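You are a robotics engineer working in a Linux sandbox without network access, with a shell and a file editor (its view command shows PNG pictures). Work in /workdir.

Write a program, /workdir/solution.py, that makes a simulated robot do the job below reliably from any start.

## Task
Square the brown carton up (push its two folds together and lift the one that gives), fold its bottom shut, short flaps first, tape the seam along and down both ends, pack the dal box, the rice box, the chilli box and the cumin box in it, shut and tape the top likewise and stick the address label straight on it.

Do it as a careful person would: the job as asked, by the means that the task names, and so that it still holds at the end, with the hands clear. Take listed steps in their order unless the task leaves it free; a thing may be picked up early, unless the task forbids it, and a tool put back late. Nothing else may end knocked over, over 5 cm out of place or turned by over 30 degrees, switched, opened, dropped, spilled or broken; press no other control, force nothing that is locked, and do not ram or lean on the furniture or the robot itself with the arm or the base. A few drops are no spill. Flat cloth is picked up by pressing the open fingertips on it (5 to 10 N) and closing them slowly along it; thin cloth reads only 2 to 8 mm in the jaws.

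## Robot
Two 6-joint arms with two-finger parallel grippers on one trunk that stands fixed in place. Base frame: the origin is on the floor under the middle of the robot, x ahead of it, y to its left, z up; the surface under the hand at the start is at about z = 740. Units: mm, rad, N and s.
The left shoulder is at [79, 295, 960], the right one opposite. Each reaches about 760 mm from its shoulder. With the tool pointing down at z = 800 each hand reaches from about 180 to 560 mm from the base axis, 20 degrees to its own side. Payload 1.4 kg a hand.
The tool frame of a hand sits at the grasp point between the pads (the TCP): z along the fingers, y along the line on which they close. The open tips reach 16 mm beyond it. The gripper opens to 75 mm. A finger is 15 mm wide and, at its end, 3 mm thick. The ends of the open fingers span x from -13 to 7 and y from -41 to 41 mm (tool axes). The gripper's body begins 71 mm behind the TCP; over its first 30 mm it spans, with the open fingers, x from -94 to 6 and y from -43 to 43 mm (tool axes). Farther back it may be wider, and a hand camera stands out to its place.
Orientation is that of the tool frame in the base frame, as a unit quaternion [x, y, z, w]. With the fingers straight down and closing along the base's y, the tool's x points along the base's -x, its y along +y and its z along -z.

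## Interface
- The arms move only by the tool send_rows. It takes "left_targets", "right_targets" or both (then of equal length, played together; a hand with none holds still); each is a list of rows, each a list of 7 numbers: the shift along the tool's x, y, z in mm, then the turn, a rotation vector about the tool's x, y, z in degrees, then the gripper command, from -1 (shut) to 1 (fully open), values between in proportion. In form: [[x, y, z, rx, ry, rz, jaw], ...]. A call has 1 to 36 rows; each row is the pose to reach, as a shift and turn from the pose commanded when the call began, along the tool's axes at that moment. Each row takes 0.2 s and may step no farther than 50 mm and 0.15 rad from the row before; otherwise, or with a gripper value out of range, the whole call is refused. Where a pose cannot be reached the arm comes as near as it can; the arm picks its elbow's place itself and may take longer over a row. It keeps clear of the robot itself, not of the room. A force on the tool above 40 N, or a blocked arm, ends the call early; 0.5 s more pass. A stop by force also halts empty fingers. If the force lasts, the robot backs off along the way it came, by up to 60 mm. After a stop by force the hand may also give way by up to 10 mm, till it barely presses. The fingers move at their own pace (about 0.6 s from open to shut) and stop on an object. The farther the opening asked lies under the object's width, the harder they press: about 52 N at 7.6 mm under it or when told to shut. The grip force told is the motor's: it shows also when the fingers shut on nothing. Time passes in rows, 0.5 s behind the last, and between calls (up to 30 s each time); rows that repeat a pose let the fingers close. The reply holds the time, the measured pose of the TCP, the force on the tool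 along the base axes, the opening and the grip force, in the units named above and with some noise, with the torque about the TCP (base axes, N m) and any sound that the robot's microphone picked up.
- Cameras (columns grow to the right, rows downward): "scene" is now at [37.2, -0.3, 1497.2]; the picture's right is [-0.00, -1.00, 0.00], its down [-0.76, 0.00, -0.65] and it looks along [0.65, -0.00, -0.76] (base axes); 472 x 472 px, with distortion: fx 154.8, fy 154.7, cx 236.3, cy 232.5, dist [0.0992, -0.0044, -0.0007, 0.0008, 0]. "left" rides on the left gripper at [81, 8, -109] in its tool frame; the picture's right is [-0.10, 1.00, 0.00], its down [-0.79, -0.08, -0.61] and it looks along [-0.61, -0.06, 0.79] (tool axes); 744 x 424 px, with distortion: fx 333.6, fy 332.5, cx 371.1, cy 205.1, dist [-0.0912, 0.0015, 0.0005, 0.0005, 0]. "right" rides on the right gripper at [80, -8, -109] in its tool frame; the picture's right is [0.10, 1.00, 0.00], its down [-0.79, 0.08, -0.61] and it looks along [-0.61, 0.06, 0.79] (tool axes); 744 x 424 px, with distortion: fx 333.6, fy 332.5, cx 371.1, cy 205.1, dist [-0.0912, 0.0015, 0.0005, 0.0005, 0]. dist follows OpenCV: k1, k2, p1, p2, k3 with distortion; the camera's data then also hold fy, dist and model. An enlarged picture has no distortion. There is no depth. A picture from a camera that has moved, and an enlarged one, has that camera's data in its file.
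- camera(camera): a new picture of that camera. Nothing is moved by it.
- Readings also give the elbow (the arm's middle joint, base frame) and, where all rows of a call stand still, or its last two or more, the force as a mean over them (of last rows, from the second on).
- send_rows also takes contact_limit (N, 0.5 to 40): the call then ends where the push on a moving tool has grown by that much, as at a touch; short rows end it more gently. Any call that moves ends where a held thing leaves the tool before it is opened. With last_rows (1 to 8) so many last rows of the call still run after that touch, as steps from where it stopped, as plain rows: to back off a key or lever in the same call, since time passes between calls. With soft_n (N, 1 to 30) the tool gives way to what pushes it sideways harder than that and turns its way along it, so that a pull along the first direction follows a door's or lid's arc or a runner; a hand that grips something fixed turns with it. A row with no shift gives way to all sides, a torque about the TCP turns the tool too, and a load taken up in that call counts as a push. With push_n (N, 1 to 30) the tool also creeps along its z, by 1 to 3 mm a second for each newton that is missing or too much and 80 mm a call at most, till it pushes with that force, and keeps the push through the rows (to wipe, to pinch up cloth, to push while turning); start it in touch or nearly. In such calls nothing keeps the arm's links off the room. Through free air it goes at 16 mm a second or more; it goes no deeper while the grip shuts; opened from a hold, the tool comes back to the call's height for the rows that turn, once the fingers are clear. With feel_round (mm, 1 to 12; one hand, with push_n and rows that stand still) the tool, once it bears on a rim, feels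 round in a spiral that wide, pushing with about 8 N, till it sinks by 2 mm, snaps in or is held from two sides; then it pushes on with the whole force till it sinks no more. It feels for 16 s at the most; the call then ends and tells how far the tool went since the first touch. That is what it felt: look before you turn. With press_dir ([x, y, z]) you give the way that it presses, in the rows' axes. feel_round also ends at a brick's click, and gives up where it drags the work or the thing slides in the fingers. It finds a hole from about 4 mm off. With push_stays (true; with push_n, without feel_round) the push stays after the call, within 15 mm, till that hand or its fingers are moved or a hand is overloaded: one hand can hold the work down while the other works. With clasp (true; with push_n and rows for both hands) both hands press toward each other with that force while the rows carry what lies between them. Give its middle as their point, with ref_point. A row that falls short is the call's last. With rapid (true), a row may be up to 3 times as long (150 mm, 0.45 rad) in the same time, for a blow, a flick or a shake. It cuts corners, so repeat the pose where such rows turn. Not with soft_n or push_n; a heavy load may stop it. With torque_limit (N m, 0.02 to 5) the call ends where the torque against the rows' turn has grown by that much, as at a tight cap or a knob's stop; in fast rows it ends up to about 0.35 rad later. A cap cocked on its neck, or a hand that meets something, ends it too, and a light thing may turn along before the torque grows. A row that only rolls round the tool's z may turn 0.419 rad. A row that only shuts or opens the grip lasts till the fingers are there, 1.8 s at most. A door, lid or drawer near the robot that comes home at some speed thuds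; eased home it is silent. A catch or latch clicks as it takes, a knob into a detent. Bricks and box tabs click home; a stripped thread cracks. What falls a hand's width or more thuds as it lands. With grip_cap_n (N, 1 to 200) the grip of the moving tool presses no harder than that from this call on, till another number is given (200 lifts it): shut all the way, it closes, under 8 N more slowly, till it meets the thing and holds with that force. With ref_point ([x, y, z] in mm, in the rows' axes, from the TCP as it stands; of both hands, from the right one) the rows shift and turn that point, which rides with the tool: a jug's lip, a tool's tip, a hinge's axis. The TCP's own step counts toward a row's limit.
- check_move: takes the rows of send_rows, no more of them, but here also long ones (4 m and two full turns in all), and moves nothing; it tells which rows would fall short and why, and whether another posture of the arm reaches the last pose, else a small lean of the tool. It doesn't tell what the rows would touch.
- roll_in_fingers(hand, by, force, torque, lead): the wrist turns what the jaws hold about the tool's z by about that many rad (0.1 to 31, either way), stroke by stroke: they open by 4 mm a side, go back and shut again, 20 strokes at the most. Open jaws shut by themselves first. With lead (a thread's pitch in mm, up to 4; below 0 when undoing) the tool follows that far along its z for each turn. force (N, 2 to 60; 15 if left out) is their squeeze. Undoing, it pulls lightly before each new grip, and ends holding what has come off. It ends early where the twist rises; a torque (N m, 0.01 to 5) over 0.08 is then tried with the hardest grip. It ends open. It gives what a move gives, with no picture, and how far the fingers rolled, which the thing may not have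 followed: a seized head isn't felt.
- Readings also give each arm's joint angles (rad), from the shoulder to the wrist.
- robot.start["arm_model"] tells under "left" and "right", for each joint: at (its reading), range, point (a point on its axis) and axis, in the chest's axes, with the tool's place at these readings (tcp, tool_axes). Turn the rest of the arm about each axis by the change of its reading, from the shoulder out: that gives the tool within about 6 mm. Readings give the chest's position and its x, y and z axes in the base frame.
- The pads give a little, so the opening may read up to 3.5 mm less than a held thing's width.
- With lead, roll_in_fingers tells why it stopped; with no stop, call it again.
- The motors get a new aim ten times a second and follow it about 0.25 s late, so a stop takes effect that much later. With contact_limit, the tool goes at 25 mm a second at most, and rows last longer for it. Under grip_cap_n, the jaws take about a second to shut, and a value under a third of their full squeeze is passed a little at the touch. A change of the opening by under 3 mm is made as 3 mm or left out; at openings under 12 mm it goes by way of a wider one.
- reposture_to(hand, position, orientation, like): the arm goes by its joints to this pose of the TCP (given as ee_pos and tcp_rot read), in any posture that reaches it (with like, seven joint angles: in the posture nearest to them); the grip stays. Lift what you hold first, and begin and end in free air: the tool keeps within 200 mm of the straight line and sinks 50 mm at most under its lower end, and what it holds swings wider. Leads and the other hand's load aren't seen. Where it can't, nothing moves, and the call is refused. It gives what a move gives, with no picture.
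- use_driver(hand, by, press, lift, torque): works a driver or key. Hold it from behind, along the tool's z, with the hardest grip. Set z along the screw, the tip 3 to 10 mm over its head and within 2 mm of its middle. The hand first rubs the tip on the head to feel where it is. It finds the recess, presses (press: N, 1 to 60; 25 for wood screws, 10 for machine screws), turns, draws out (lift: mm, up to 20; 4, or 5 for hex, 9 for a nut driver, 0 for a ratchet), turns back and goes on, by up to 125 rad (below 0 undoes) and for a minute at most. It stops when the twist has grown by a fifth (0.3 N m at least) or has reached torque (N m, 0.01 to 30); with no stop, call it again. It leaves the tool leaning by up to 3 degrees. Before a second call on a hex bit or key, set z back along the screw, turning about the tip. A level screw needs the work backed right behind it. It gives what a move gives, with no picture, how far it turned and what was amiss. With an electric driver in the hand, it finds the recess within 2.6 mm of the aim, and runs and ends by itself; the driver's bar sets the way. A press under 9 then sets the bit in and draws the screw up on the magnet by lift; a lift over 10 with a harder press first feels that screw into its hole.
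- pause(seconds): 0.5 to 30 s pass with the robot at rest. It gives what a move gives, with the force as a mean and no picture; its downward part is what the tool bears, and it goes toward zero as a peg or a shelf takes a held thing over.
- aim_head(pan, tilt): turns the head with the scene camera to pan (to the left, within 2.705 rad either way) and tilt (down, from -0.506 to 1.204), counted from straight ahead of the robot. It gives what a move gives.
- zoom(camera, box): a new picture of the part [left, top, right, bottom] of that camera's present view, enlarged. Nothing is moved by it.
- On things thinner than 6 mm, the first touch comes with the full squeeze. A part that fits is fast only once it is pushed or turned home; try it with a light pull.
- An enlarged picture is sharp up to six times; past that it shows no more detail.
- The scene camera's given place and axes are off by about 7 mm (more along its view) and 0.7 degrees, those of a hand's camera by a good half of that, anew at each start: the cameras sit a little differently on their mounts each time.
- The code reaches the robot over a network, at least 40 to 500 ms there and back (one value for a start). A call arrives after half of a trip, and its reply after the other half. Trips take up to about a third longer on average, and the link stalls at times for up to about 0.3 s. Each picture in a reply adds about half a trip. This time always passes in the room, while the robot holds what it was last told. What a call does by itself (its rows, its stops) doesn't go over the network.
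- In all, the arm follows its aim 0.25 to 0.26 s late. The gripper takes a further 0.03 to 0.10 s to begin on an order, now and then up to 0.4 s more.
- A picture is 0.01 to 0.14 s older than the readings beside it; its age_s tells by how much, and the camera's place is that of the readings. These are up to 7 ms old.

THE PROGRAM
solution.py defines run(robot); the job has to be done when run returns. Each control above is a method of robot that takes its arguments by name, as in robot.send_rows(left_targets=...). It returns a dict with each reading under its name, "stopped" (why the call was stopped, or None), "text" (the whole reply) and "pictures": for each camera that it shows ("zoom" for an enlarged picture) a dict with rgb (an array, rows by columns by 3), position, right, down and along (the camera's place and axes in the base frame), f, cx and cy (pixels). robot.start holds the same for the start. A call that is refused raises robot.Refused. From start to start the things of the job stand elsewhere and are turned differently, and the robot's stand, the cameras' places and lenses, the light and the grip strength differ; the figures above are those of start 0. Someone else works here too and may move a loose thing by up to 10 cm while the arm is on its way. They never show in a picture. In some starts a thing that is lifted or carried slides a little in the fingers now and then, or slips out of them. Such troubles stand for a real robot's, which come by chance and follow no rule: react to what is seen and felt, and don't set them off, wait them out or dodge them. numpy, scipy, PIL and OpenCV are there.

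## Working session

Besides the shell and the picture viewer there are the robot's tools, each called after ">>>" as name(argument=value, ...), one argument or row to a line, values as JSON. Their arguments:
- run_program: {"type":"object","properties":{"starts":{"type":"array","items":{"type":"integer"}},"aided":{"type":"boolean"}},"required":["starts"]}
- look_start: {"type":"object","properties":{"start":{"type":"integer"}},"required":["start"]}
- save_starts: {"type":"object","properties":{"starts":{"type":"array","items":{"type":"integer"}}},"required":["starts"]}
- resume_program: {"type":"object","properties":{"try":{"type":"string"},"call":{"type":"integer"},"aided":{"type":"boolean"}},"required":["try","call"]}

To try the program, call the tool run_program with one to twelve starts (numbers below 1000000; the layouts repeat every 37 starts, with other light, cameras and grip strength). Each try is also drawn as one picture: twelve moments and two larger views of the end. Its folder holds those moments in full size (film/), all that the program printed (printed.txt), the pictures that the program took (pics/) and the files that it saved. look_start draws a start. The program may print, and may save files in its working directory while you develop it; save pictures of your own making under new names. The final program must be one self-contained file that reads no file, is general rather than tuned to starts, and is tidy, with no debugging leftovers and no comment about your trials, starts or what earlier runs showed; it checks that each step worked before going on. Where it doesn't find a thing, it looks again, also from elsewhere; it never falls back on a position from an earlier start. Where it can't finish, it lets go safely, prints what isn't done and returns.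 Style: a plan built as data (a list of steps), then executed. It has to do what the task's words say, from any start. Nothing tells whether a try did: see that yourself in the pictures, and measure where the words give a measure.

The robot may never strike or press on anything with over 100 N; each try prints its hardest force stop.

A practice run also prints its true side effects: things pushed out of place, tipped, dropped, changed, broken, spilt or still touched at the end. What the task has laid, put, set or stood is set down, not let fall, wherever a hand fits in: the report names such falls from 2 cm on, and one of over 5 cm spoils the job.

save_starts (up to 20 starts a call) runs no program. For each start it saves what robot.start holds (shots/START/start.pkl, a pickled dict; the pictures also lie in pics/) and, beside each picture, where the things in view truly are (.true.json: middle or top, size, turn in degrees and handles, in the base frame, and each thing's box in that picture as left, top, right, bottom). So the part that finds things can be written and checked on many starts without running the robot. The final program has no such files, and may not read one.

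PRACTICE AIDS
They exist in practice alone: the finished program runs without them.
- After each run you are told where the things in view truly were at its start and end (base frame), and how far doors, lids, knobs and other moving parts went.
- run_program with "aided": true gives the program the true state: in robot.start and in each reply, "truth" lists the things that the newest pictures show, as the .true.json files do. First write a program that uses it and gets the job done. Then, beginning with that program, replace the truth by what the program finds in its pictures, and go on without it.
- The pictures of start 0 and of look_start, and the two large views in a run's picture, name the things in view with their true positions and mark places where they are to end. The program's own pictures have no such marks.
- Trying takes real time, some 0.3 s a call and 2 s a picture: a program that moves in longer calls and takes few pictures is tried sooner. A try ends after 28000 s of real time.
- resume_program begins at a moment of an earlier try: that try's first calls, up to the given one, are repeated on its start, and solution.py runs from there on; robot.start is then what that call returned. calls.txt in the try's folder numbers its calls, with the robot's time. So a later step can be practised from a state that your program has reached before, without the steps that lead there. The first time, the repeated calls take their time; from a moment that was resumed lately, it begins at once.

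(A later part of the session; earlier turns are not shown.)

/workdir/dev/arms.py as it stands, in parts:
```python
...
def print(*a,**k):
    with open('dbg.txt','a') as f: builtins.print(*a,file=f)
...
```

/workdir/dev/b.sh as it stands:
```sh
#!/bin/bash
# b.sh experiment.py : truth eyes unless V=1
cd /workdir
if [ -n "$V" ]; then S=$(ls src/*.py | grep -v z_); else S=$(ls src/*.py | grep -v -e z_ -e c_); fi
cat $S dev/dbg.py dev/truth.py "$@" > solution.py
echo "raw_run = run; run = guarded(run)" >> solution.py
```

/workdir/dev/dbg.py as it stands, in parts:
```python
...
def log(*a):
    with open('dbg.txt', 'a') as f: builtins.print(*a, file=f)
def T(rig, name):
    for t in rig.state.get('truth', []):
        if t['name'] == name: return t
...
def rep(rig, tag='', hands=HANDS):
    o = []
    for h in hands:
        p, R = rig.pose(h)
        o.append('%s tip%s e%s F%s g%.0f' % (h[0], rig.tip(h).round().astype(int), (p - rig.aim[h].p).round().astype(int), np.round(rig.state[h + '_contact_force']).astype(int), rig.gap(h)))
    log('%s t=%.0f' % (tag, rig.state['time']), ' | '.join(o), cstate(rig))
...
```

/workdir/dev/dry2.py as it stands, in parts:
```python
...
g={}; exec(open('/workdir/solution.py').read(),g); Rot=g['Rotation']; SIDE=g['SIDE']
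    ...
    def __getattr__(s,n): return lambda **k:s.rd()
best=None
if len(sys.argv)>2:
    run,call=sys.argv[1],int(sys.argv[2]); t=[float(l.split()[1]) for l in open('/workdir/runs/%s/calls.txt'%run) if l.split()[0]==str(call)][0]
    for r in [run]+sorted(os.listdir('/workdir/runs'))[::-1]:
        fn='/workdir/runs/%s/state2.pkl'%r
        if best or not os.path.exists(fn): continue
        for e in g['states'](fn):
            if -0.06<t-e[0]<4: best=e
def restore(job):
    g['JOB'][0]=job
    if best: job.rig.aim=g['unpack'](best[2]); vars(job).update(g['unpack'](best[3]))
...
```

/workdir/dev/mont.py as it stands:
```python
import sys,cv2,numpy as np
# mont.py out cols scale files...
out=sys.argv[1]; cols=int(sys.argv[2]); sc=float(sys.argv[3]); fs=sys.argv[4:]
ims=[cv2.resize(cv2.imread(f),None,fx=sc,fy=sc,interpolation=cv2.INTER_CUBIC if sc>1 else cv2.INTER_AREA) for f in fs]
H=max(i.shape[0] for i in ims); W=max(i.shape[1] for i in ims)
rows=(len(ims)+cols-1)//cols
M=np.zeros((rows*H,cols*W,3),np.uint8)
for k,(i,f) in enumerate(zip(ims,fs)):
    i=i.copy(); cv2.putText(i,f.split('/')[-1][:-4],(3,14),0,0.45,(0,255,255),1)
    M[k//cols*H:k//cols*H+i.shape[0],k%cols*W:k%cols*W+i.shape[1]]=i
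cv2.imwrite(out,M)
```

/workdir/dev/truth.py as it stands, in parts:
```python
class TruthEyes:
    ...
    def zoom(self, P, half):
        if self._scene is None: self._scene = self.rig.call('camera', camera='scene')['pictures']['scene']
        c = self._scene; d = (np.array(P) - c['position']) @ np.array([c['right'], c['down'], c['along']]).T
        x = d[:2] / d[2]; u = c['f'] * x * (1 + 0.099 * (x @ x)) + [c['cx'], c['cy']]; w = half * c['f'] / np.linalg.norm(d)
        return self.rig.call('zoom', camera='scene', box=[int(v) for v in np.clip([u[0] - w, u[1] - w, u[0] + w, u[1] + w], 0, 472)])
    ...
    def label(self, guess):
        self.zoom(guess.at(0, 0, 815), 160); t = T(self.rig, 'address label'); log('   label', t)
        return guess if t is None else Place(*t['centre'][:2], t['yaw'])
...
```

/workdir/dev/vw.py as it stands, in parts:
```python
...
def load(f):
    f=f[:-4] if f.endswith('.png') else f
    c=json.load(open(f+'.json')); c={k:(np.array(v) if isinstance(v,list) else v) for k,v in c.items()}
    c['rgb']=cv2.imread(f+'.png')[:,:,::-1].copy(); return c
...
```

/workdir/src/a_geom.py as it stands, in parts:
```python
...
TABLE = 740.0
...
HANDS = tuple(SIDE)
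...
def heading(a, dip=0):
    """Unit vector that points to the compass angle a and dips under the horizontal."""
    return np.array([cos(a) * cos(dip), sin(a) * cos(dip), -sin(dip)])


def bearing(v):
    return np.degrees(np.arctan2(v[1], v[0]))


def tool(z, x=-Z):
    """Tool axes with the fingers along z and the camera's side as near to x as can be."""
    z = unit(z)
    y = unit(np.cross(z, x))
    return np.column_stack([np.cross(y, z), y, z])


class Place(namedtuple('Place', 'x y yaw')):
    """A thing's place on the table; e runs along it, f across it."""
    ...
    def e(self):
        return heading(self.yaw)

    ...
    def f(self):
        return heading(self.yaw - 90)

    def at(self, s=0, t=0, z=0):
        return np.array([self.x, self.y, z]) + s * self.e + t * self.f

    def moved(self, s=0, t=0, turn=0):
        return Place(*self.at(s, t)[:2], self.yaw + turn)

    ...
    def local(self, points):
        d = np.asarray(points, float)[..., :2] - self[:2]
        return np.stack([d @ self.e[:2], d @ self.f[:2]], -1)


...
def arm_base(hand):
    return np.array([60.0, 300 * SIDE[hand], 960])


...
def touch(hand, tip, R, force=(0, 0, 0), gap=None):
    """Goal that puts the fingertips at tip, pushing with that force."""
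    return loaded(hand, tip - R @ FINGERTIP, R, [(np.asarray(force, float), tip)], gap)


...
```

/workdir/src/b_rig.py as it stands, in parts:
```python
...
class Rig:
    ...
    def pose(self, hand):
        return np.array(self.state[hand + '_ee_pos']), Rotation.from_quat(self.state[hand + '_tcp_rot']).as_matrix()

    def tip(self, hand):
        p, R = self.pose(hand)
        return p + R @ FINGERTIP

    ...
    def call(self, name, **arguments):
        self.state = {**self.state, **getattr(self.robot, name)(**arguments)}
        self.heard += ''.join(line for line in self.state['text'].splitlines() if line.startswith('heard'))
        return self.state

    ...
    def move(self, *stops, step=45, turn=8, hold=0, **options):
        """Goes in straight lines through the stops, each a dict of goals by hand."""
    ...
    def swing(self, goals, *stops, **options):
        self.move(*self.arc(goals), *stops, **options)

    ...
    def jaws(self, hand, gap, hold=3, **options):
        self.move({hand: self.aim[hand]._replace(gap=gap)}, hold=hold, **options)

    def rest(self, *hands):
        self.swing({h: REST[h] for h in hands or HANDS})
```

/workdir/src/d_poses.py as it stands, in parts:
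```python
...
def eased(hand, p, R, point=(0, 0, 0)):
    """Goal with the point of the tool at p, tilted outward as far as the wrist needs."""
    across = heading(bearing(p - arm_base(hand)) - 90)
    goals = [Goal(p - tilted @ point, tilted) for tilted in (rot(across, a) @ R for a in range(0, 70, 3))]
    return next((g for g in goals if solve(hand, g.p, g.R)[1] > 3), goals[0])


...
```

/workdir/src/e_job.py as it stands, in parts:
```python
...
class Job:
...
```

View /workdir/v/a.png

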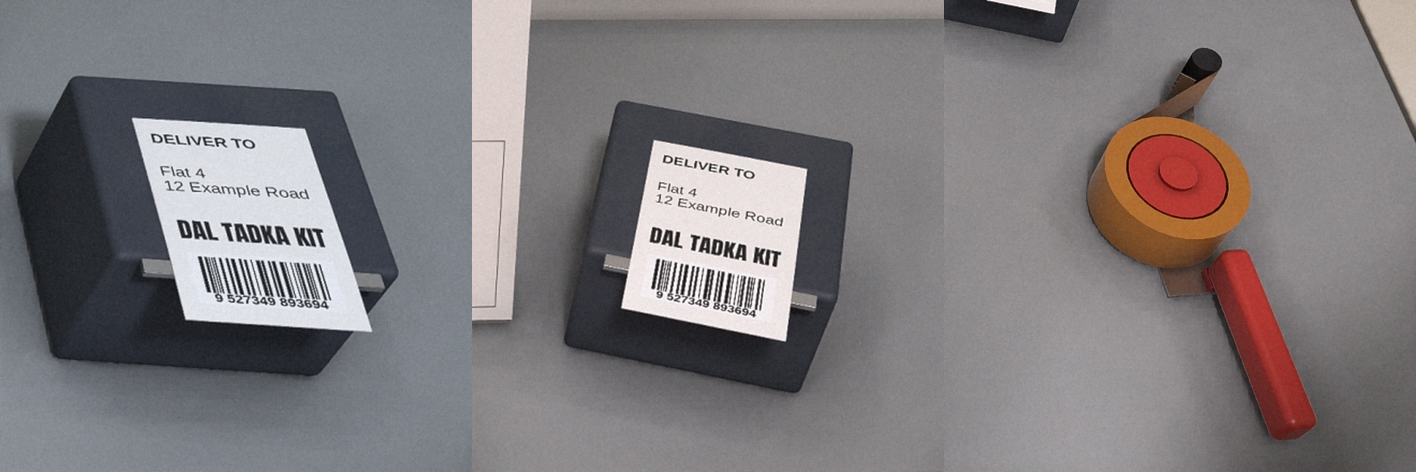

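```bash
cd /workdir; cat >> src/d_poses.py <<'E'


def on_label(place, s, z, gap=None, dip=20):
    """The right fingers above and below the label's end, their tips at s along it."""
    return {'right': touch('right', place.at(s, 0, z), tool(heading(place.yaw, dip), place.f), gap=gap)}


def pressing(hand, tip, force=0):
    """A shut fingertip from above."""
    return {hand: touch(hand, tip, tool(heading(bearing(tip - arm_base(hand)), 55)), -force * Z, 0)}
E
cat > dev/x4.py <<'E'
def run(robot):
    job = Job(robot); restore(job); rig = job.rig; eyes = TruthEyes(rig)
    rig.call('aim_head', pan=0, tilt=0.95)
    rig.move({h: eased(h, rig.pose(h)[0] + 40 * Z, rig.pose(h)[1]) for h in HANDS})
    rig.rest(); rig.call('camera', camera='scene')
    t = T(rig, 'address label'); L = Place(*t['centre'][:2], t['yaw'] + 90)
    t = T(rig, 'brown carton'); c = Place(*t['centre'][:2], t['yaw'] + 180); log(L, c)
    eyes.zoom(np.array(T(rig, 'leaflet')['centre']) - 60 * Z, 130)
    def see(tag, P, half=130):
        eyes.zoom(P, half); rep(rig, tag, ['right']); t = T(rig, 'address label'); log('    ', t and {k: v for k, v in t.items() if k not in ('box', 'name')})
    rig.swing(on_label(L, -110, 870, 30), on_label(L, -85, 822), hold=1)
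    rig.move(on_label(L, -35, 811), step=12, hold=1); see('in', L.at(-30, 0, 815))
    rig.jaws('right', 0)
    rig.move(on_label(L, -50, 830), on_label(L, -70, 890), step=8, hold=1); see('up', L.at(-30, 0, 870))
    to = c.moved(-90, 0)
    rig.swing(on_label(to, -35, 860, dip=32), hold=2); see('over', to.at(0, 0, 850))
    rig.move(on_label(to, -35, 756, dip=32), step=8, hold=2); see('down', to.at(0, 0, 760))
    rig.swing(pressing('left', to.at(25, 0, 800))); rig.move(pressing('left', to.at(25, 0, 752), 5), step=8, hold=2)
    rig.jaws('right', 12); rig.move(on_label(to, -75, 762, dip=32), on_label(to, -120, 850, dip=32), step=8); see('off', to.at(0, 0, 760))
    rig.move(pressing('left', to.at(-45, 0, 752), 5), step=8, hold=1); rig.move(pressing('left', to.at(-45, 0, 800))); rig.rest(); see('end', to.at(0, 0, 760))
E
dev/b.sh dev/x4.py; cat dev/show.sh
```

```text
#!/bin/bash
cd /workdir; d=$(ls -d runs/* | tail -1); echo $d; cat $d/dbg.txt; tail -3 $d/printed.txt | cut -c1-200; python3 dev/mont.py v/a.png ${1:-3} ${2:-1} $(ls $d/pics/*.png | tail -${3:-3})
```

>>> run_program(
  starts=[24],
  aided=true,
)

```text
start 24: the program ran to its end; ended at 7 s after 4 calls; force stops 0; side effects: none; picture: runs/055_start24/film.png
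truly, at the start (base frame, mm): dal box middle [260.0, 369.0, 773.0], turned 92.0 degrees; brown carton inside top [417.0, 160.0, 828.0], turned -80.0 degrees; rice box middle [361.0, 415.0, 773.0], turned -115.0 degrees; chilli box middle [504.0, 368.0, 770.0], turned -142.0 degrees; cumin box middle [663.0, 381.0, 770.0], turned -92.0 degrees; address label middle [637.0, -240.0, 815.0], turned -106.0 degrees; brown carton back bottom flap middle [397.0, -15.0, 752.0], turned to 0.0 degrees (shut 90.0, open 0.0); brown carton left bottom flap middle [367.0, 187.0, 749.0], turned to 0.0 degrees (shut 90.0, open 0.0); brown carton front bottom flap middle [369.0, 152.0, 742.0], turned to 0.0 degrees (shut 90.0, open 0.0); brown carton back wall middle [490.0, 0.0, 752.0], turned to 178.0 degrees (shut 90.0, open 0.0); brown carton left wall middle [455.0, 202.0, 749.0], turned to 2.0 degrees (shut 90.0, open 0.0); brown carton left top flap middle [544.0, 217.0, 749.0], turned to 0.0 degrees (shut 90.0, open 0.0); brown carton back top flap middle [582.0, 16.0, 752.0], turned to 0.0 degrees (shut 90.0, open 0.0); brown carton front top flap middle [554.0, 183.0, 742.0], turned to 0.0 degrees (shut 90.0, open 0.0); red tape gun middle [393.0, -345.0, 769.0], turned 4.0 degrees
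truly, at the end (base frame, mm): dal box middle [260.0, 369.0, 773.0], turned 92.0 degrees; brown carton inside top [417.0, 160.0, 828.0], turned -80.0 degrees; rice box middle [361.0, 415.0, 773.0], turned -115.0 degrees; chilli box middle [504.0, 368.0, 770.0], turned -142.0 degrees; cumin box middle [663.0, 381.0, 770.0], turned -92.0 degrees; address label middle [637.0, -240.0, 815.0], turned -106.0 degrees; red tape gun middle [393.0, -345.0, 769.0], turned 4.0 degrees
truly, parts that move: brown carton back bottom flap turns from 90 (shut) to 0 (open) degrees: 0 at the start, 0 to 0 on the way, 0 at the end; brown carton left bottom flap turns from 90 (shut) to 0 (open) degrees: 0 at the start, 0 to 0 on the way, 0 at the end; brown carton front bottom flap turns from 90 (shut) to 0 (open) degrees: 0 at the start, 0 to 0 on the way, 0 at the end; brown carton back wall turns from 90 (shut) to 0 (open) degrees: 178 at the start, 178 to 178 on the way, 178 at the end; brown carton left wall turns from 90 (shut) to 0 (open) degrees: 2 at the start, 2 to 2 on the way, 2 at the end; brown carton left top flap turns from 90 (shut) to 0 (open) degrees: 0 at the start, 0 to 0 on the way, 0 at the end; brown carton back top flap turns from 90 (shut) to 0 (open) degrees: 0 at the start, 0 to 0 on the way, 0 at the end; brown carton front top flap turns from 90 (shut) to 0 (open) degrees: 0 at the start, 0 to 0 on the way, 0 at the end
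```

```bash
cd /workdir; dev/show.sh 4 0.8 7
```

```text
runs/055_start24
Traceback (most recent call last):
  File "solution.py", line 543, in run
    try: f(robot)
         ~^^^^^^^
  File "solution.py", line 599, in run
    t = T(rig, 'brown carton'); c = Place(*t['centre'][:2], t['yaw'] + 180); log(L, c)
                                           ~^^^^^^^^^^
TypeError: 'NoneType' object is not subscriptable
```

View /workdir/v/a.png

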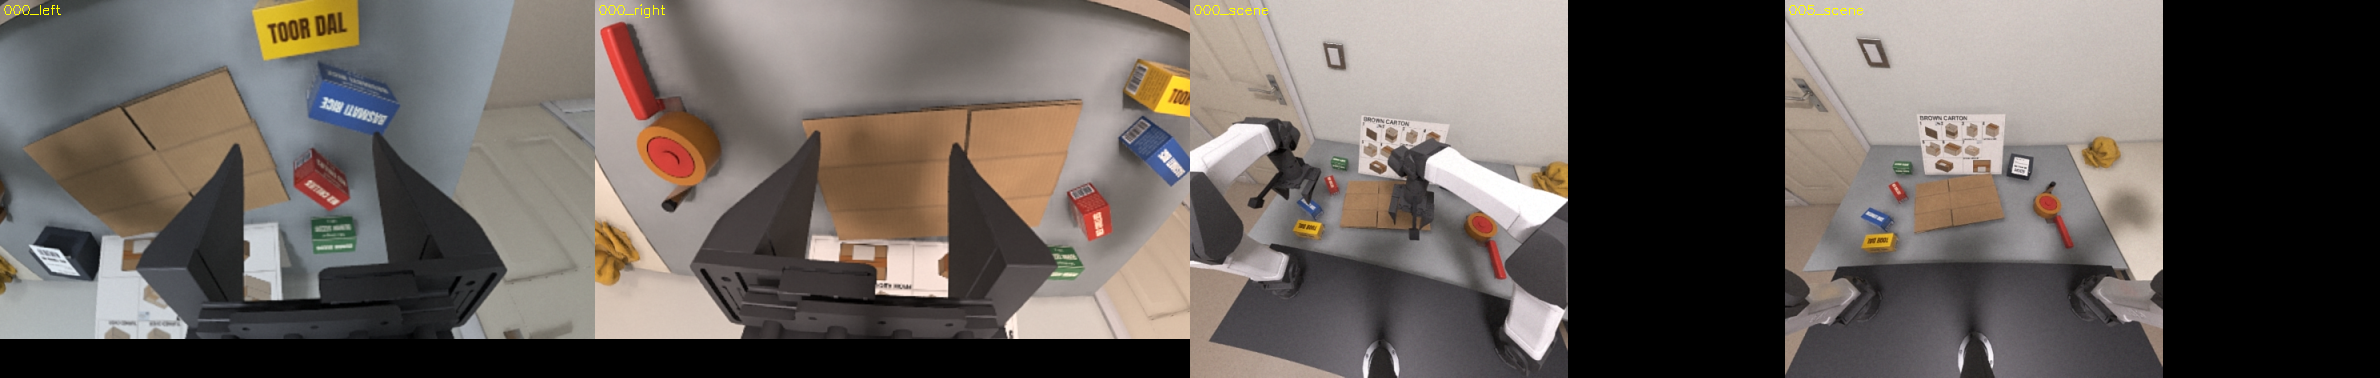

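```bash
cd /workdir; sed -i "s/t = T(rig, 'brown carton'); c = Place(\*t\['centre'\]\[:2\], t\['yaw'\] + 180)/t = T(rig, 'brown carton inside'); c = Place(*t['top'][:2], t['yaw'] + 180).moved(t=44.5)/; s/np.array(T(rig, 'leaflet')\['centre'\]) - 60 \* Z/c.at(-80, 230, 810)/" dev/x4.py
python3 - <<'E'
s=open('/workdir/dev/dry2.py').read()
s=s.replace("best=None\n","""best=None
if os.environ.get('S'):
    import json; th={}
    for cc in ['scene','right','left']:
        for t in json.load(open('/workdir/shots/%s/pics/000_%s.true.json'%(os.environ['S'],cc)))['things']: th[t['name']]=t
    g['DRYTRUTH']=list(th.values())
""",1)
open('/workdir/dev/dry2.py','w').write(s)
E
dev/b.sh dev/x4.py; S=24 python3 dev/dry2.py
```

```text
  !! reach right 18 21 [482.  17. 846.] [  24.   44.   90.   25.   35. -117.] 0.5 ['<module>', 'run', 'swing']
  !! reach right 0 15 [482.  17. 838.] [  24.   45.   90.   24.   35. -117.] 0.5 ['<module>', 'run']
  low 728 near 465 []
  low 725 near 66 []
  !! reach right 0 4 [482.  17. 742.] [  24.   58.   91.    9.   35. -117.] 0.5 ['<module>', 'run', 'jaws']
  low 724 near 61 ['jaws:236']
  !! reach right 5 19 [485. -26. 744.] [  19.   57.   91.   18.   33. -117.] 0.5 ['<module>', 'run']
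  low 724 near 65 []
  low 722 near 54 []
dry ok 49 s 15 calls
```

```bash
cd /workdir; sed -i "s/tool(heading(place.yaw, dip), place.f), gap=gap/tool(heading(place.yaw, dip), -place.f), gap=gap/" src/d_poses.py; dev/b.sh dev/x4.py; S=24 python3 dev/dry2.py; S=13 python3 dev/dry2.py;  S=0 python3 dev/dry2.py
```

```text
  low 725 near 59 []
  low 748 near 54 ['jaws:236']
  low 749 near 60 []
  low 722 near 35 []
dry ok 46 s 15 calls
  low 718 near 66 []
  low 748 near 61 ['jaws:236']
  low 749 near 66 []
  low 712 near 56 []
dry ok 49 s 15 calls
  low 716 near 61 []
  low 748 near 55 ['jaws:236']
  !! reach right 18 19 [ 534. -270.  832.] [-11.  79.  24.  87.  36. -32.] 0.5 ['<module>', 'run']
  low 749 near 60 []
  low 711 near 71 []
dry ok 49 s 15 calls
```

>>> run_program(
  starts=[24],
  aided=true,
)

```text
start 24: the program ran to its end; ended at 56 s after 25 calls; force stops 0; side effects: none; picture: runs/056_start24/film.png
truly, at the start (base frame, mm): dal box middle [260.0, 369.0, 773.0], turned 92.0 degrees; brown carton inside top [417.0, 160.0, 828.0], turned -80.0 degrees; rice box middle [361.0, 415.0, 773.0], turned -115.0 degrees; chilli box middle [504.0, 368.0, 770.0], turned -142.0 degrees; cumin box middle [663.0, 381.0, 770.0], turned -92.0 degrees; address label middle [637.0, -240.0, 815.0], turned -106.0 degrees; brown carton back bottom flap middle [397.0, -15.0, 752.0], turned to 0.0 degrees (shut 90.0, open 0.0); brown carton left bottom flap middle [367.0, 187.0, 749.0], turned to 0.0 degrees (shut 90.0, open 0.0); brown carton front bottom flap middle [369.0, 152.0, 742.0], turned to 0.0 degrees (shut 90.0, open 0.0); brown carton back wall middle [490.0, 0.0, 752.0], turned to 178.0 degrees (shut 90.0, open 0.0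); brown carton left wall middle [455.0, 202.0, 749.0], turned to 2.0 degrees (shut 90.0, open 0.0); brown carton left top flap middle [544.0, 217.0, 749.0], turned to 0.0 degrees (shut 90.0, open 0.0); brown carton back top flap middle [582.0, 16.0, 752.0], turned to 0.0 degrees (shut 90.0, open 0.0); brown carton front top flap middle [554.0, 183.0, 742.0], turned to 0.0 degrees (shut 90.0, open 0.0); red tape gun middle [393.0, -345.0, 769.0], turned 4.0 degrees
truly, at the end (base frame, mm): brown carton middle [502.0, 112.0, 742.0], turned -92.0 degrees; dal box middle [260.0, 369.0, 773.0], turned 92.0 degrees; brown carton inside top [458.0, 113.0, 828.0], turned -92.0 degrees; rice box middle [361.0, 415.0, 773.0], turned -115.0 degrees; chilli box middle [504.0, 368.0, 770.0], turned -142.0 degrees; cumin box middle [663.0, 381.0, 770.0], turned -92.0 degrees; address label middle [500.0, 10.0, 754.0], turned -3.0 degrees; red tape gun middle [393.0, -345.0, 769.0], turned 4.0 degrees
truly, parts that move: brown carton back bottom flap turns from 90 (shut) to 0 (open) degrees: 0 at the start, 0 to 0 on the way, 0 at the end; brown carton left bottom flap turns from 90 (shut) to 0 (open) degrees: 0 at the start, 0 to 0 on the way, 0 at the end; brown carton front bottom flap turns from 90 (shut) to 0 (open) degrees: 0 at the start, 0 to 0 on the way, 0 at the end; brown carton back wall turns from 90 (shut) to 0 (open) degrees: 178 at the start, 178 to 178 on the way, 178 at the end; brown carton left wall turns from 90 (shut) to 0 (open) degrees: 2 at the start, 2 to 2 on the way, 2 at the end; brown carton left top flap turns from 90 (shut) to 0 (open) degrees: 0 at the start, -0.1 to 0 on the way, -0.1 at the end; brown carton back top flap turns from 90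 (shut) to 0 (open) degrees: 0 at the start, -0.5 to 0 on the way, -0.5 at the end; brown carton front top flap turns from 90 (shut) to 0 (open) degrees: 0 at the start, 0 to 0.4 on the way, 0.3 at the end
```

```bash
cd /workdir; dev/show.sh 4 0.8 7
```

```text
runs/056_start24
Place(x=637.0, y=-240.0, yaw=-16.0) Place(x=np.float64(460.82394500904326), y=np.float64(167.7273439061784), yaw=100.0)
in t=14 r tip[ 603 -231  815] e[ 0 -1  4] F[-1  0  1] g30 i:([417,160,828],-80,None) fbf:0 bbf:0 ltf:0 ftf:0 btf:0
     {'centre': [637.0, -240.0, 815.0], 'size': [76.0, 114.0, 0.0], 'yaw': -106.0, 'tilt': 0, 'foot_top_z': [814.0, 816.0]}
up t=19 r tip[ 570 -222  890] e[ 0 -1  0] F[ 2  0 -2] g0 i:([417,160,828],-80,None) fbf:0 bbf:0 ftf:0 btf:0
     {'centre': [596.0, -230.0, 864.0], 'size': [76.0, 114.0, 0.0], 'yaw': -106.0, 'tilt': 36, 'foot_top_z': [834.0, 894.0]}
over t=26 r tip[485  44 863] e[ 2 -1  3] F[-2 -1  0] g0 C:([461,168,742],-80,0) i:([417,160,828],-80,None) lw:2 lbf:0 fbf:0 bbf:0 ltf:0 ftf:0 btf:0
     {'centre': [483.0, 60.0, 836.0], 'size': [76.0, 114.0, 0.0], 'yaw': 8.0, 'tilt': 45, 'foot_top_z': [798.0, 874.0]}
down t=30 r tip[486  45 762] e[3 0 6] F[-2 -1  2] g0 C:([463,170,742],-80,0) i:([419,163,829],-80,None) lw:2 lbf:0 rbf:-0 fbf:0 bbf:0 ltf:-0.1 ftf:0.4 btf:-0
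     {'centre': [481.0, 73.0, 764.0], 'size': [76.0, 114.0, 0.0], 'yaw': 9.0, 'tilt': 1, 'foot_top_z': [753.0, 774.0]}
off t=45 r tip[496 -37 847] e[-1  2 -3] F[0 0 0] g12 C:([464,170,742],-80,0) i:([420,162,828],-80,None) lw:2 lbf:0 rbf:-0 fbf:0 bbf:0 ltf:-0.1 ftf:0.4 btf:-0.5
     {'centre': [483.0, 70.0, 754.0], 'size': [76.0, 114.0, 0.0], 'yaw': 9.0, 'tilt': 0, 'foot_top_z': [753.0, 754.0]}
end t=55 r tip[ 279 -569 1031] e[1 1 2] F[ 2 -1  1] g12 C:([502,112,742],-92,0) i:([458,113,828],-92,None)
     {'centre': [500.0, 10.0, 754.0], 'size': [76.0, 114.0, 0.0], 'yaw': -3.0, 'tilt': 0, 'foot_top_z': [753.0, 754.0]}
```

View /workdir/v/a.png

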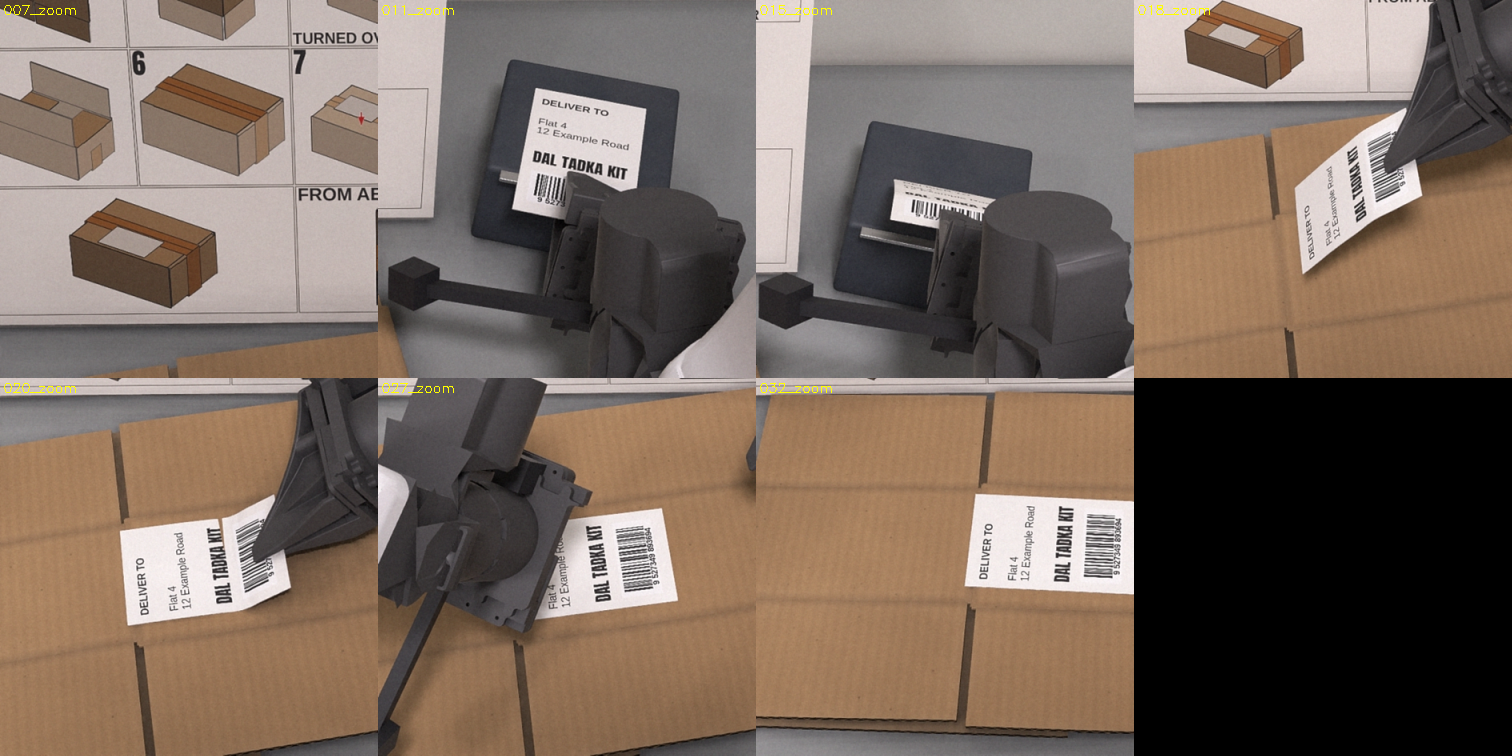

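```bash
cd /workdir
cat > src/ba_view.py <<'E'


# ---------------------------------------------------------------- pictures

CELL = 5.0
GRID = np.stack(np.meshgrid(np.arange(100, 1000, CELL), np.arange(-900, 900, CELL), [TABLE], indexing='ij'), -1)[:, :, 0]


class View:
    """A picture with its camera, corrected by a turn and a shift."""

    def __init__(self, picture, fix=np.zeros(6)):
        self.picture = picture
        self.position = picture['position'] + fix[3:]
        self.axes = Rotation.from_rotvec(fix[:3], degrees=True).as_matrix() @ np.column_stack(
            [picture['right'], picture['down'], picture['along']])

    def project(self, points):
        c, d = self.picture, (points - self.position) @ self.axes
        x = d[..., :2] / np.maximum(d[..., 2:], 1)
        r2, k = (x * x).sum(-1, keepdims=True), c.get('dist', (0, 0))
        return c['f'] * x * (1 + k[0] * r2 + k[1] * r2 * r2) + [c['cx'], c['cy']]

    def sample(self, image, points):
        """What the image, which is in register with the picture, shows at the points."""
        at = self.project(points).astype(np.float32)
        rows = at.reshape(-1, at.shape[-2], 2)
        return cv2.remap(np.float32(image), rows, None, cv2.INTER_LINEAR).reshape(at.shape[:-1] + image.shape[2:])


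def tint(rgb):
    """Log brightness, redness against blue and greenness; only the first changes in a shadow."""
    r, g, b = np.moveaxis(np.log(np.float32(rgb) + 4), -1, 0)
    return np.stack([(r + g + b) / 3, r - b, g - (r + b) / 2], -1)


def largest(mask, near=None):
    labels, n = ndimage.label(mask)
    counts = np.bincount((labels if near is None else labels[near]).ravel(), minlength=n + 2)
    return labels == 1 + np.argmax(counts[1:])


def hull(mask):
    out = np.zeros(mask.shape, np.uint8)
    if mask.any():
        cv2.fillConvexPoly(out, cv2.convexHull(cv2.findNonZero(np.uint8(mask))), 1)
    return out > 0
E
cat > dev/lab.py <<'E'
import pickle,json,glob,os,sys,numpy as np
os.chdir('/workdir')
exec(''.join(open(f).read() for f in sorted(glob.glob('src/*.py')) if 'z_' not in f))
np.set_printoptions(suppress=True,linewidth=200,precision=2)
SURVEY=(0,3,7,13,17,20,24,29)
def survey(s): return pickle.load(open(f'runs/054_start{s}/survey.pkl','rb'))
def shot(s): return pickle.load(open(f'shots/{s}/start.pkl','rb'))
def truth_of(s):
    th={}
    for cc in ['scene','right','left']:
        for t in json.load(open('/workdir/shots/%d/pics/000_%s.true.json'%(s,cc)))['things']: th[t['name']]=t
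    return th
def tile(ims,cols,fn='v/a.png'):
    ims=[np.uint8(np.clip(i,0,255)) for i in ims]; ims=[np.dstack([i]*3) if i.ndim==2 else i for i in ims]
    H,W=max(i.shape[0] for i in ims),max(i.shape[1] for i in ims); m=np.zeros((H*-(-len(ims)//cols),W*cols,3),np.uint8)
    for k,i in enumerate(ims): m[k//cols*H:k//cols*H+i.shape[0],k%cols*W:k%cols*W+i.shape[1]]=i
    cv2.imwrite(fn,m[...,::-1])
E
cat > /tmp/t.py <<'E'
exec(open('/workdir/dev/lab.py').read())
ims=[]
for s in (0,7,20,24,29):
    v=View(survey(s)[0][1]); o=v.sample(v.picture['rgb'],GRID); t=cv2.GaussianBlur(tint(o),(0,0),1)
    mid=t[40:110,80:280].reshape(-1,3); ref=np.median(mid[np.hypot(mid[:,1],mid[:,2])<0.25],0); print(ref)
    d=t-ref; ims+=[a[::-1,::-1] for a in (o,128+d[...,0]*150,128+d[...,1]*600,128+d[...,2]*1500)]
tile(ims,4)
E
python3 /tmp/t.py
```

```text
[ 5.05 -0.02 -0.03]
[ 4.83 -0.07 -0.03]
[ 4.89  0.05 -0.02]
[ 4.92  0.02 -0.02]
[ 4.96 -0.14 -0.02]
```

View /workdir/v/a.png

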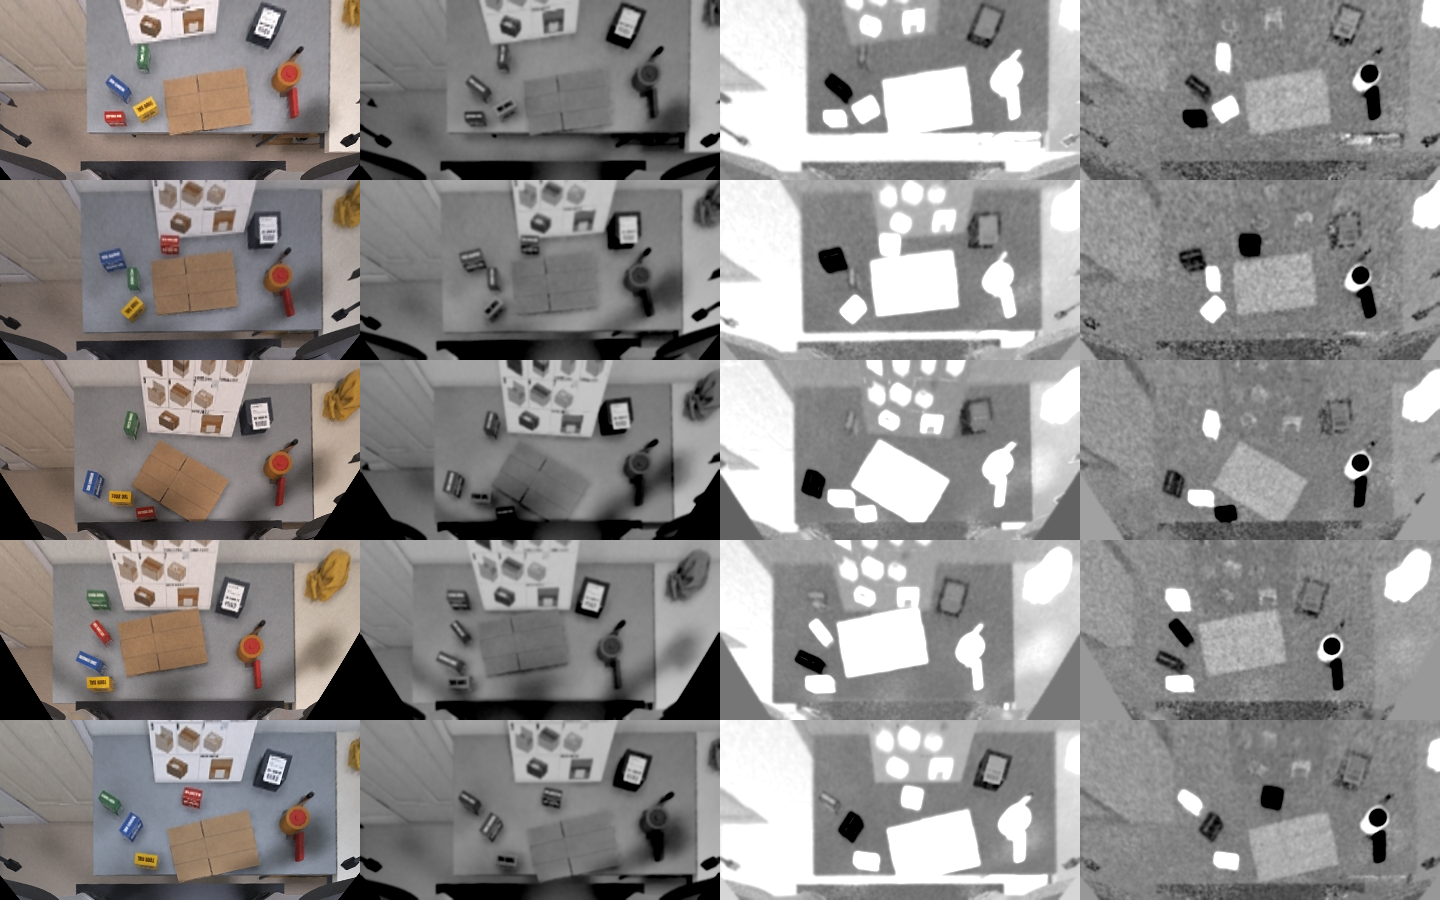

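```bash
cd /workdir; cat > src/bb_table.py <<'E'


# ---------------------------------------------------------------- room on the table

def patch(s0, s1, t0, t1):
    """Points (s, t) that cover a rectangle."""
    return np.stack(np.meshgrid(*(np.linspace(a, b, 2 + int((b - a) / 25)) for a, b in ((s0, s1), (t0, t1)))), -1).reshape(-1, 2)


def cells(place, shape):
    xy = np.array(place[:2]) + shape @ [place.e[:2], place.f[:2]]
    return tuple(np.clip(np.rint((xy - GRID[0, 0, :2]) / CELL).astype(int), 0, np.array(GRID.shape[:2]) - 1).T)


def covered(place, shape):
    mask = np.zeros(GRID.shape[:2], bool)
    mask[cells(place, shape)] = True
    return hull(mask)


class Room:
    """How far each point of the table's plane is from what a mask marks."""

    def __init__(self, taken):
        self.free = CELL * (ndimage.distance_transform_edt(~taken) - ndimage.distance_transform_edt(taken))

    def lack(self, place, shape, margin):
        """By how much the shape comes nearer than the margin."""
        return max(0, margin - self.free[cells(place, shape)].min())


def table_map(view):
    """The table top and the leaflet that stands on it, as masks on the grid."""
    colour = cv2.GaussianBlur(tint(view.sample(view.picture['rgb'], GRID)), (0, 0), 1)
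    middle = colour[40:110, 80:280].reshape(-1, 3)
    middle = middle[(np.hypot(middle[:, 1], middle[:, 2]) < 0.25) & (middle[:, 0] > np.median(middle[:, 0]) - 0.4)]
    light, red, green = np.moveaxis(colour - np.median(middle, 0), -1, 0)
    top = largest(ndimage.binary_opening((abs(red) < 0.06) & (abs(green) < 0.05) & (light > -0.7) & (light < 0.35), iterations=2))
    paper = hull(top) & (light > 0.2) & (red > 0) & (red < 0.25)
    return hull(top), hull(largest(ndimage.binary_opening(paper, iterations=1)))
E
cat > /tmp/t.py <<'E'
exec(open('/workdir/dev/lab.py').read())
ims=[]
for s in SURVEY:
    d=survey(s); v=View(d[0][1]); top,leaf=table_map(v); L=[t for t in d[0][2] if t['name']=='leaflet']
    if L:
        L=L[0]; P=Place(*L['centre'][:2],L['yaw']); q=P.local(GRID[leaf]); print(s,{k:L[k] for k in L if k not in('box','name')},np.percentile(q[:,1],[1,99]).round())
for s in range(37):
    v=View(shot(s)['pictures']['scene']); top,leaf=table_map(v); o=v.sample(v.picture['rgb'],GRID).astype(np.uint8)
    for m,c in ((top,(0,255,0)),(leaf,(255,0,255))): cv2.drawContours(o,cv2.findContours(np.uint8(m),0,1)[0],-1,c,1)
    o=o[::-1,::-1].copy(); cv2.putText(o,str(s),(3,15),0,.5,(255,255,0)); ims.append(cv2.resize(o,None,fx=.7,fy=.7,interpolation=cv2.INTER_AREA))
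tile(ims,6)
E
python3 /tmp/t.py
```

```text
(no output)
```

View /workdir/v/a.png

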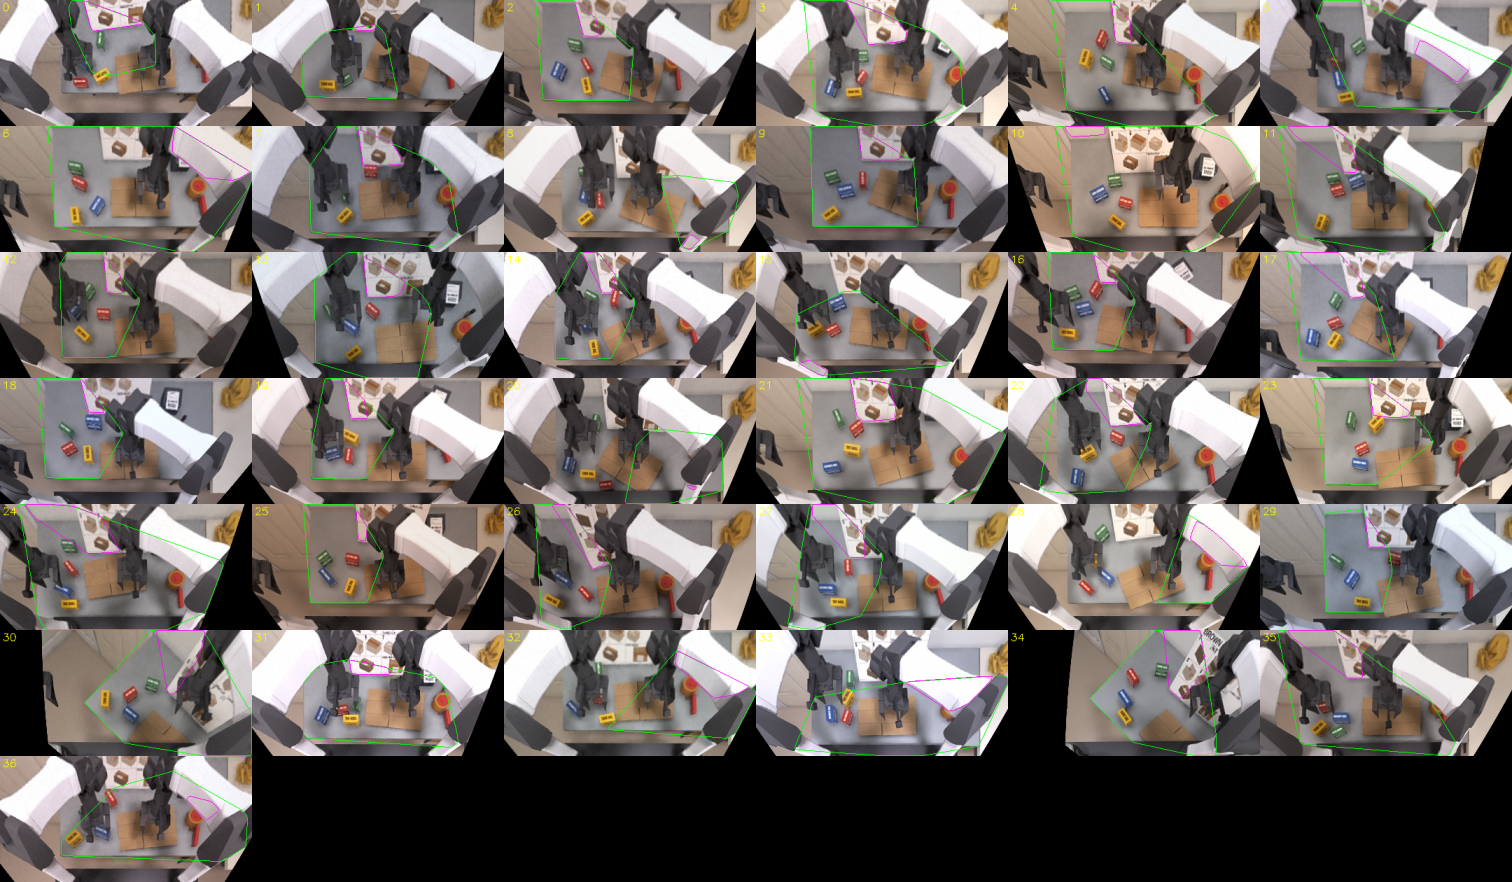

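```bash
cd /workdir; cat > /tmp/t.py <<'E'
exec(open('/workdir/dev/lab.py').read())
ims=[]
for s in SURVEY:
    d=survey(s); v=View(d[0][1]); top,leaf=table_map(v); L=[t for e in d for t in e[2] or [] if t['name']=='leaflet']+[t for t in truth_of(s).values() if t['name']=='leaflet']
    if L:
        L=L[0]; P=Place(*L['centre'][:2],L['yaw']); q=P.local(GRID[leaf]); print(s,{k:L[k] for k in L if k not in('box','name')},np.percentile(q[:,1],[1,99]).round())
    print(s,'near',GRID[top][:,0].min(),'y',np.percentile(GRID[top][:,1],[0,100]),'foot',GRID[leaf][:,0].min())
    o=v.sample(v.picture['rgb'],GRID).astype(np.uint8)
    for m,c in ((top,(0,255,0)),(leaf,(255,0,255))): cv2.drawContours(o,cv2.findContours(np.uint8(m),0,1)[0],-1,c,1)
    o=o[::-1,::-1].copy(); cv2.putText(o,str(s),(3,15),0,.5,(255,255,0)); ims.append(o)
tile(ims,4)
for s in range(37):
    L=truth_of(s).get('leaflet')
    if L: print(s,{k:L[k] for k in L if k not in('box','name')})
E
python3 /tmp/t.py | head -24
```

```text
0 {'centre': [885.0, 55.0, 873.0], 'size': [420.0, 193.0, 265.0], 'yaw': -83.0, 'tilt': 0, 'foot_top_z': [740.0, 1005.0]} [-126.   81.]
0 near 335.0 y [-745.  485.] foot 780.0
3 {'centre': [768.0, -110.0, 873.0], 'size': [420.0, 193.0, 265.0], 'yaw': -90.0, 'tilt': 0, 'foot_top_z': [740.0, 1005.0]} [-227.   78.]
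3 near 100.0 y [-775.  585.] foot 685.0
7 {'centre': [798.0, -114.0, 873.0], 'size': [420.0, 193.0, 265.0], 'yaw': -86.0, 'tilt': 0, 'foot_top_z': [740.0, 1005.0]} [-201.   73.]
7 near 240.0 y [-710.  530.] foot 720.0
13 {'centre': [750.0, -141.0, 873.0], 'size': [420.0, 193.0, 265.0], 'yaw': -87.0, 'tilt': 0, 'foot_top_z': [740.0, 1005.0]} [-236.   72.]
13 near 100.0 y [-775.  520.] foot 670.0
17 {'centre': [795.0, 68.0, 873.0], 'size': [420.0, 193.0, 265.0], 'yaw': -85.0, 'tilt': 0, 'foot_top_z': [740.0, 1005.0]} [-147.  105.]
17 near 210.0 y [-575.  140.] foot 700.0
20 {'centre': [720.0, -64.0, 873.0], 'size': [420.0, 193.0, 265.0], 'yaw': -94.0, 'tilt': 0, 'foot_top_z': [740.0, 1005.0]} [-247.   92.]
20 near 100.0 y [-665.  660.] foot 615.0
24 {'centre': [738.0, 61.0, 873.0], 'size': [420.0, 193.0, 265.0], 'yaw': -89.0, 'tilt': 0, 'foot_top_z': [740.0, 1005.0]} [-261.   82.]
24 near 100.0 y [-575.  690.] foot 650.0
29 {'centre': [782.0, -92.0, 873.0], 'size': [420.0, 193.0, 265.0], 'yaw': -90.0, 'tilt': 0, 'foot_top_z': [740.0, 1005.0]} [-183.   92.]
29 near 225.0 y [-780.  460.] foot 690.0
30 {'centre': [475.0, -512.0, 873.0], 'size': [420.0, 193.0, 265.0], 'yaw': -136.0, 'tilt': 0, 'foot_top_z': [740.0, 1005.0]}
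34 {'centre': [497.0, -480.0, 873.0], 'size': [420.0, 193.0, 265.0], 'yaw': -131.0, 'tilt': 0, 'foot_top_z': [740.0, 1005.0]}
```

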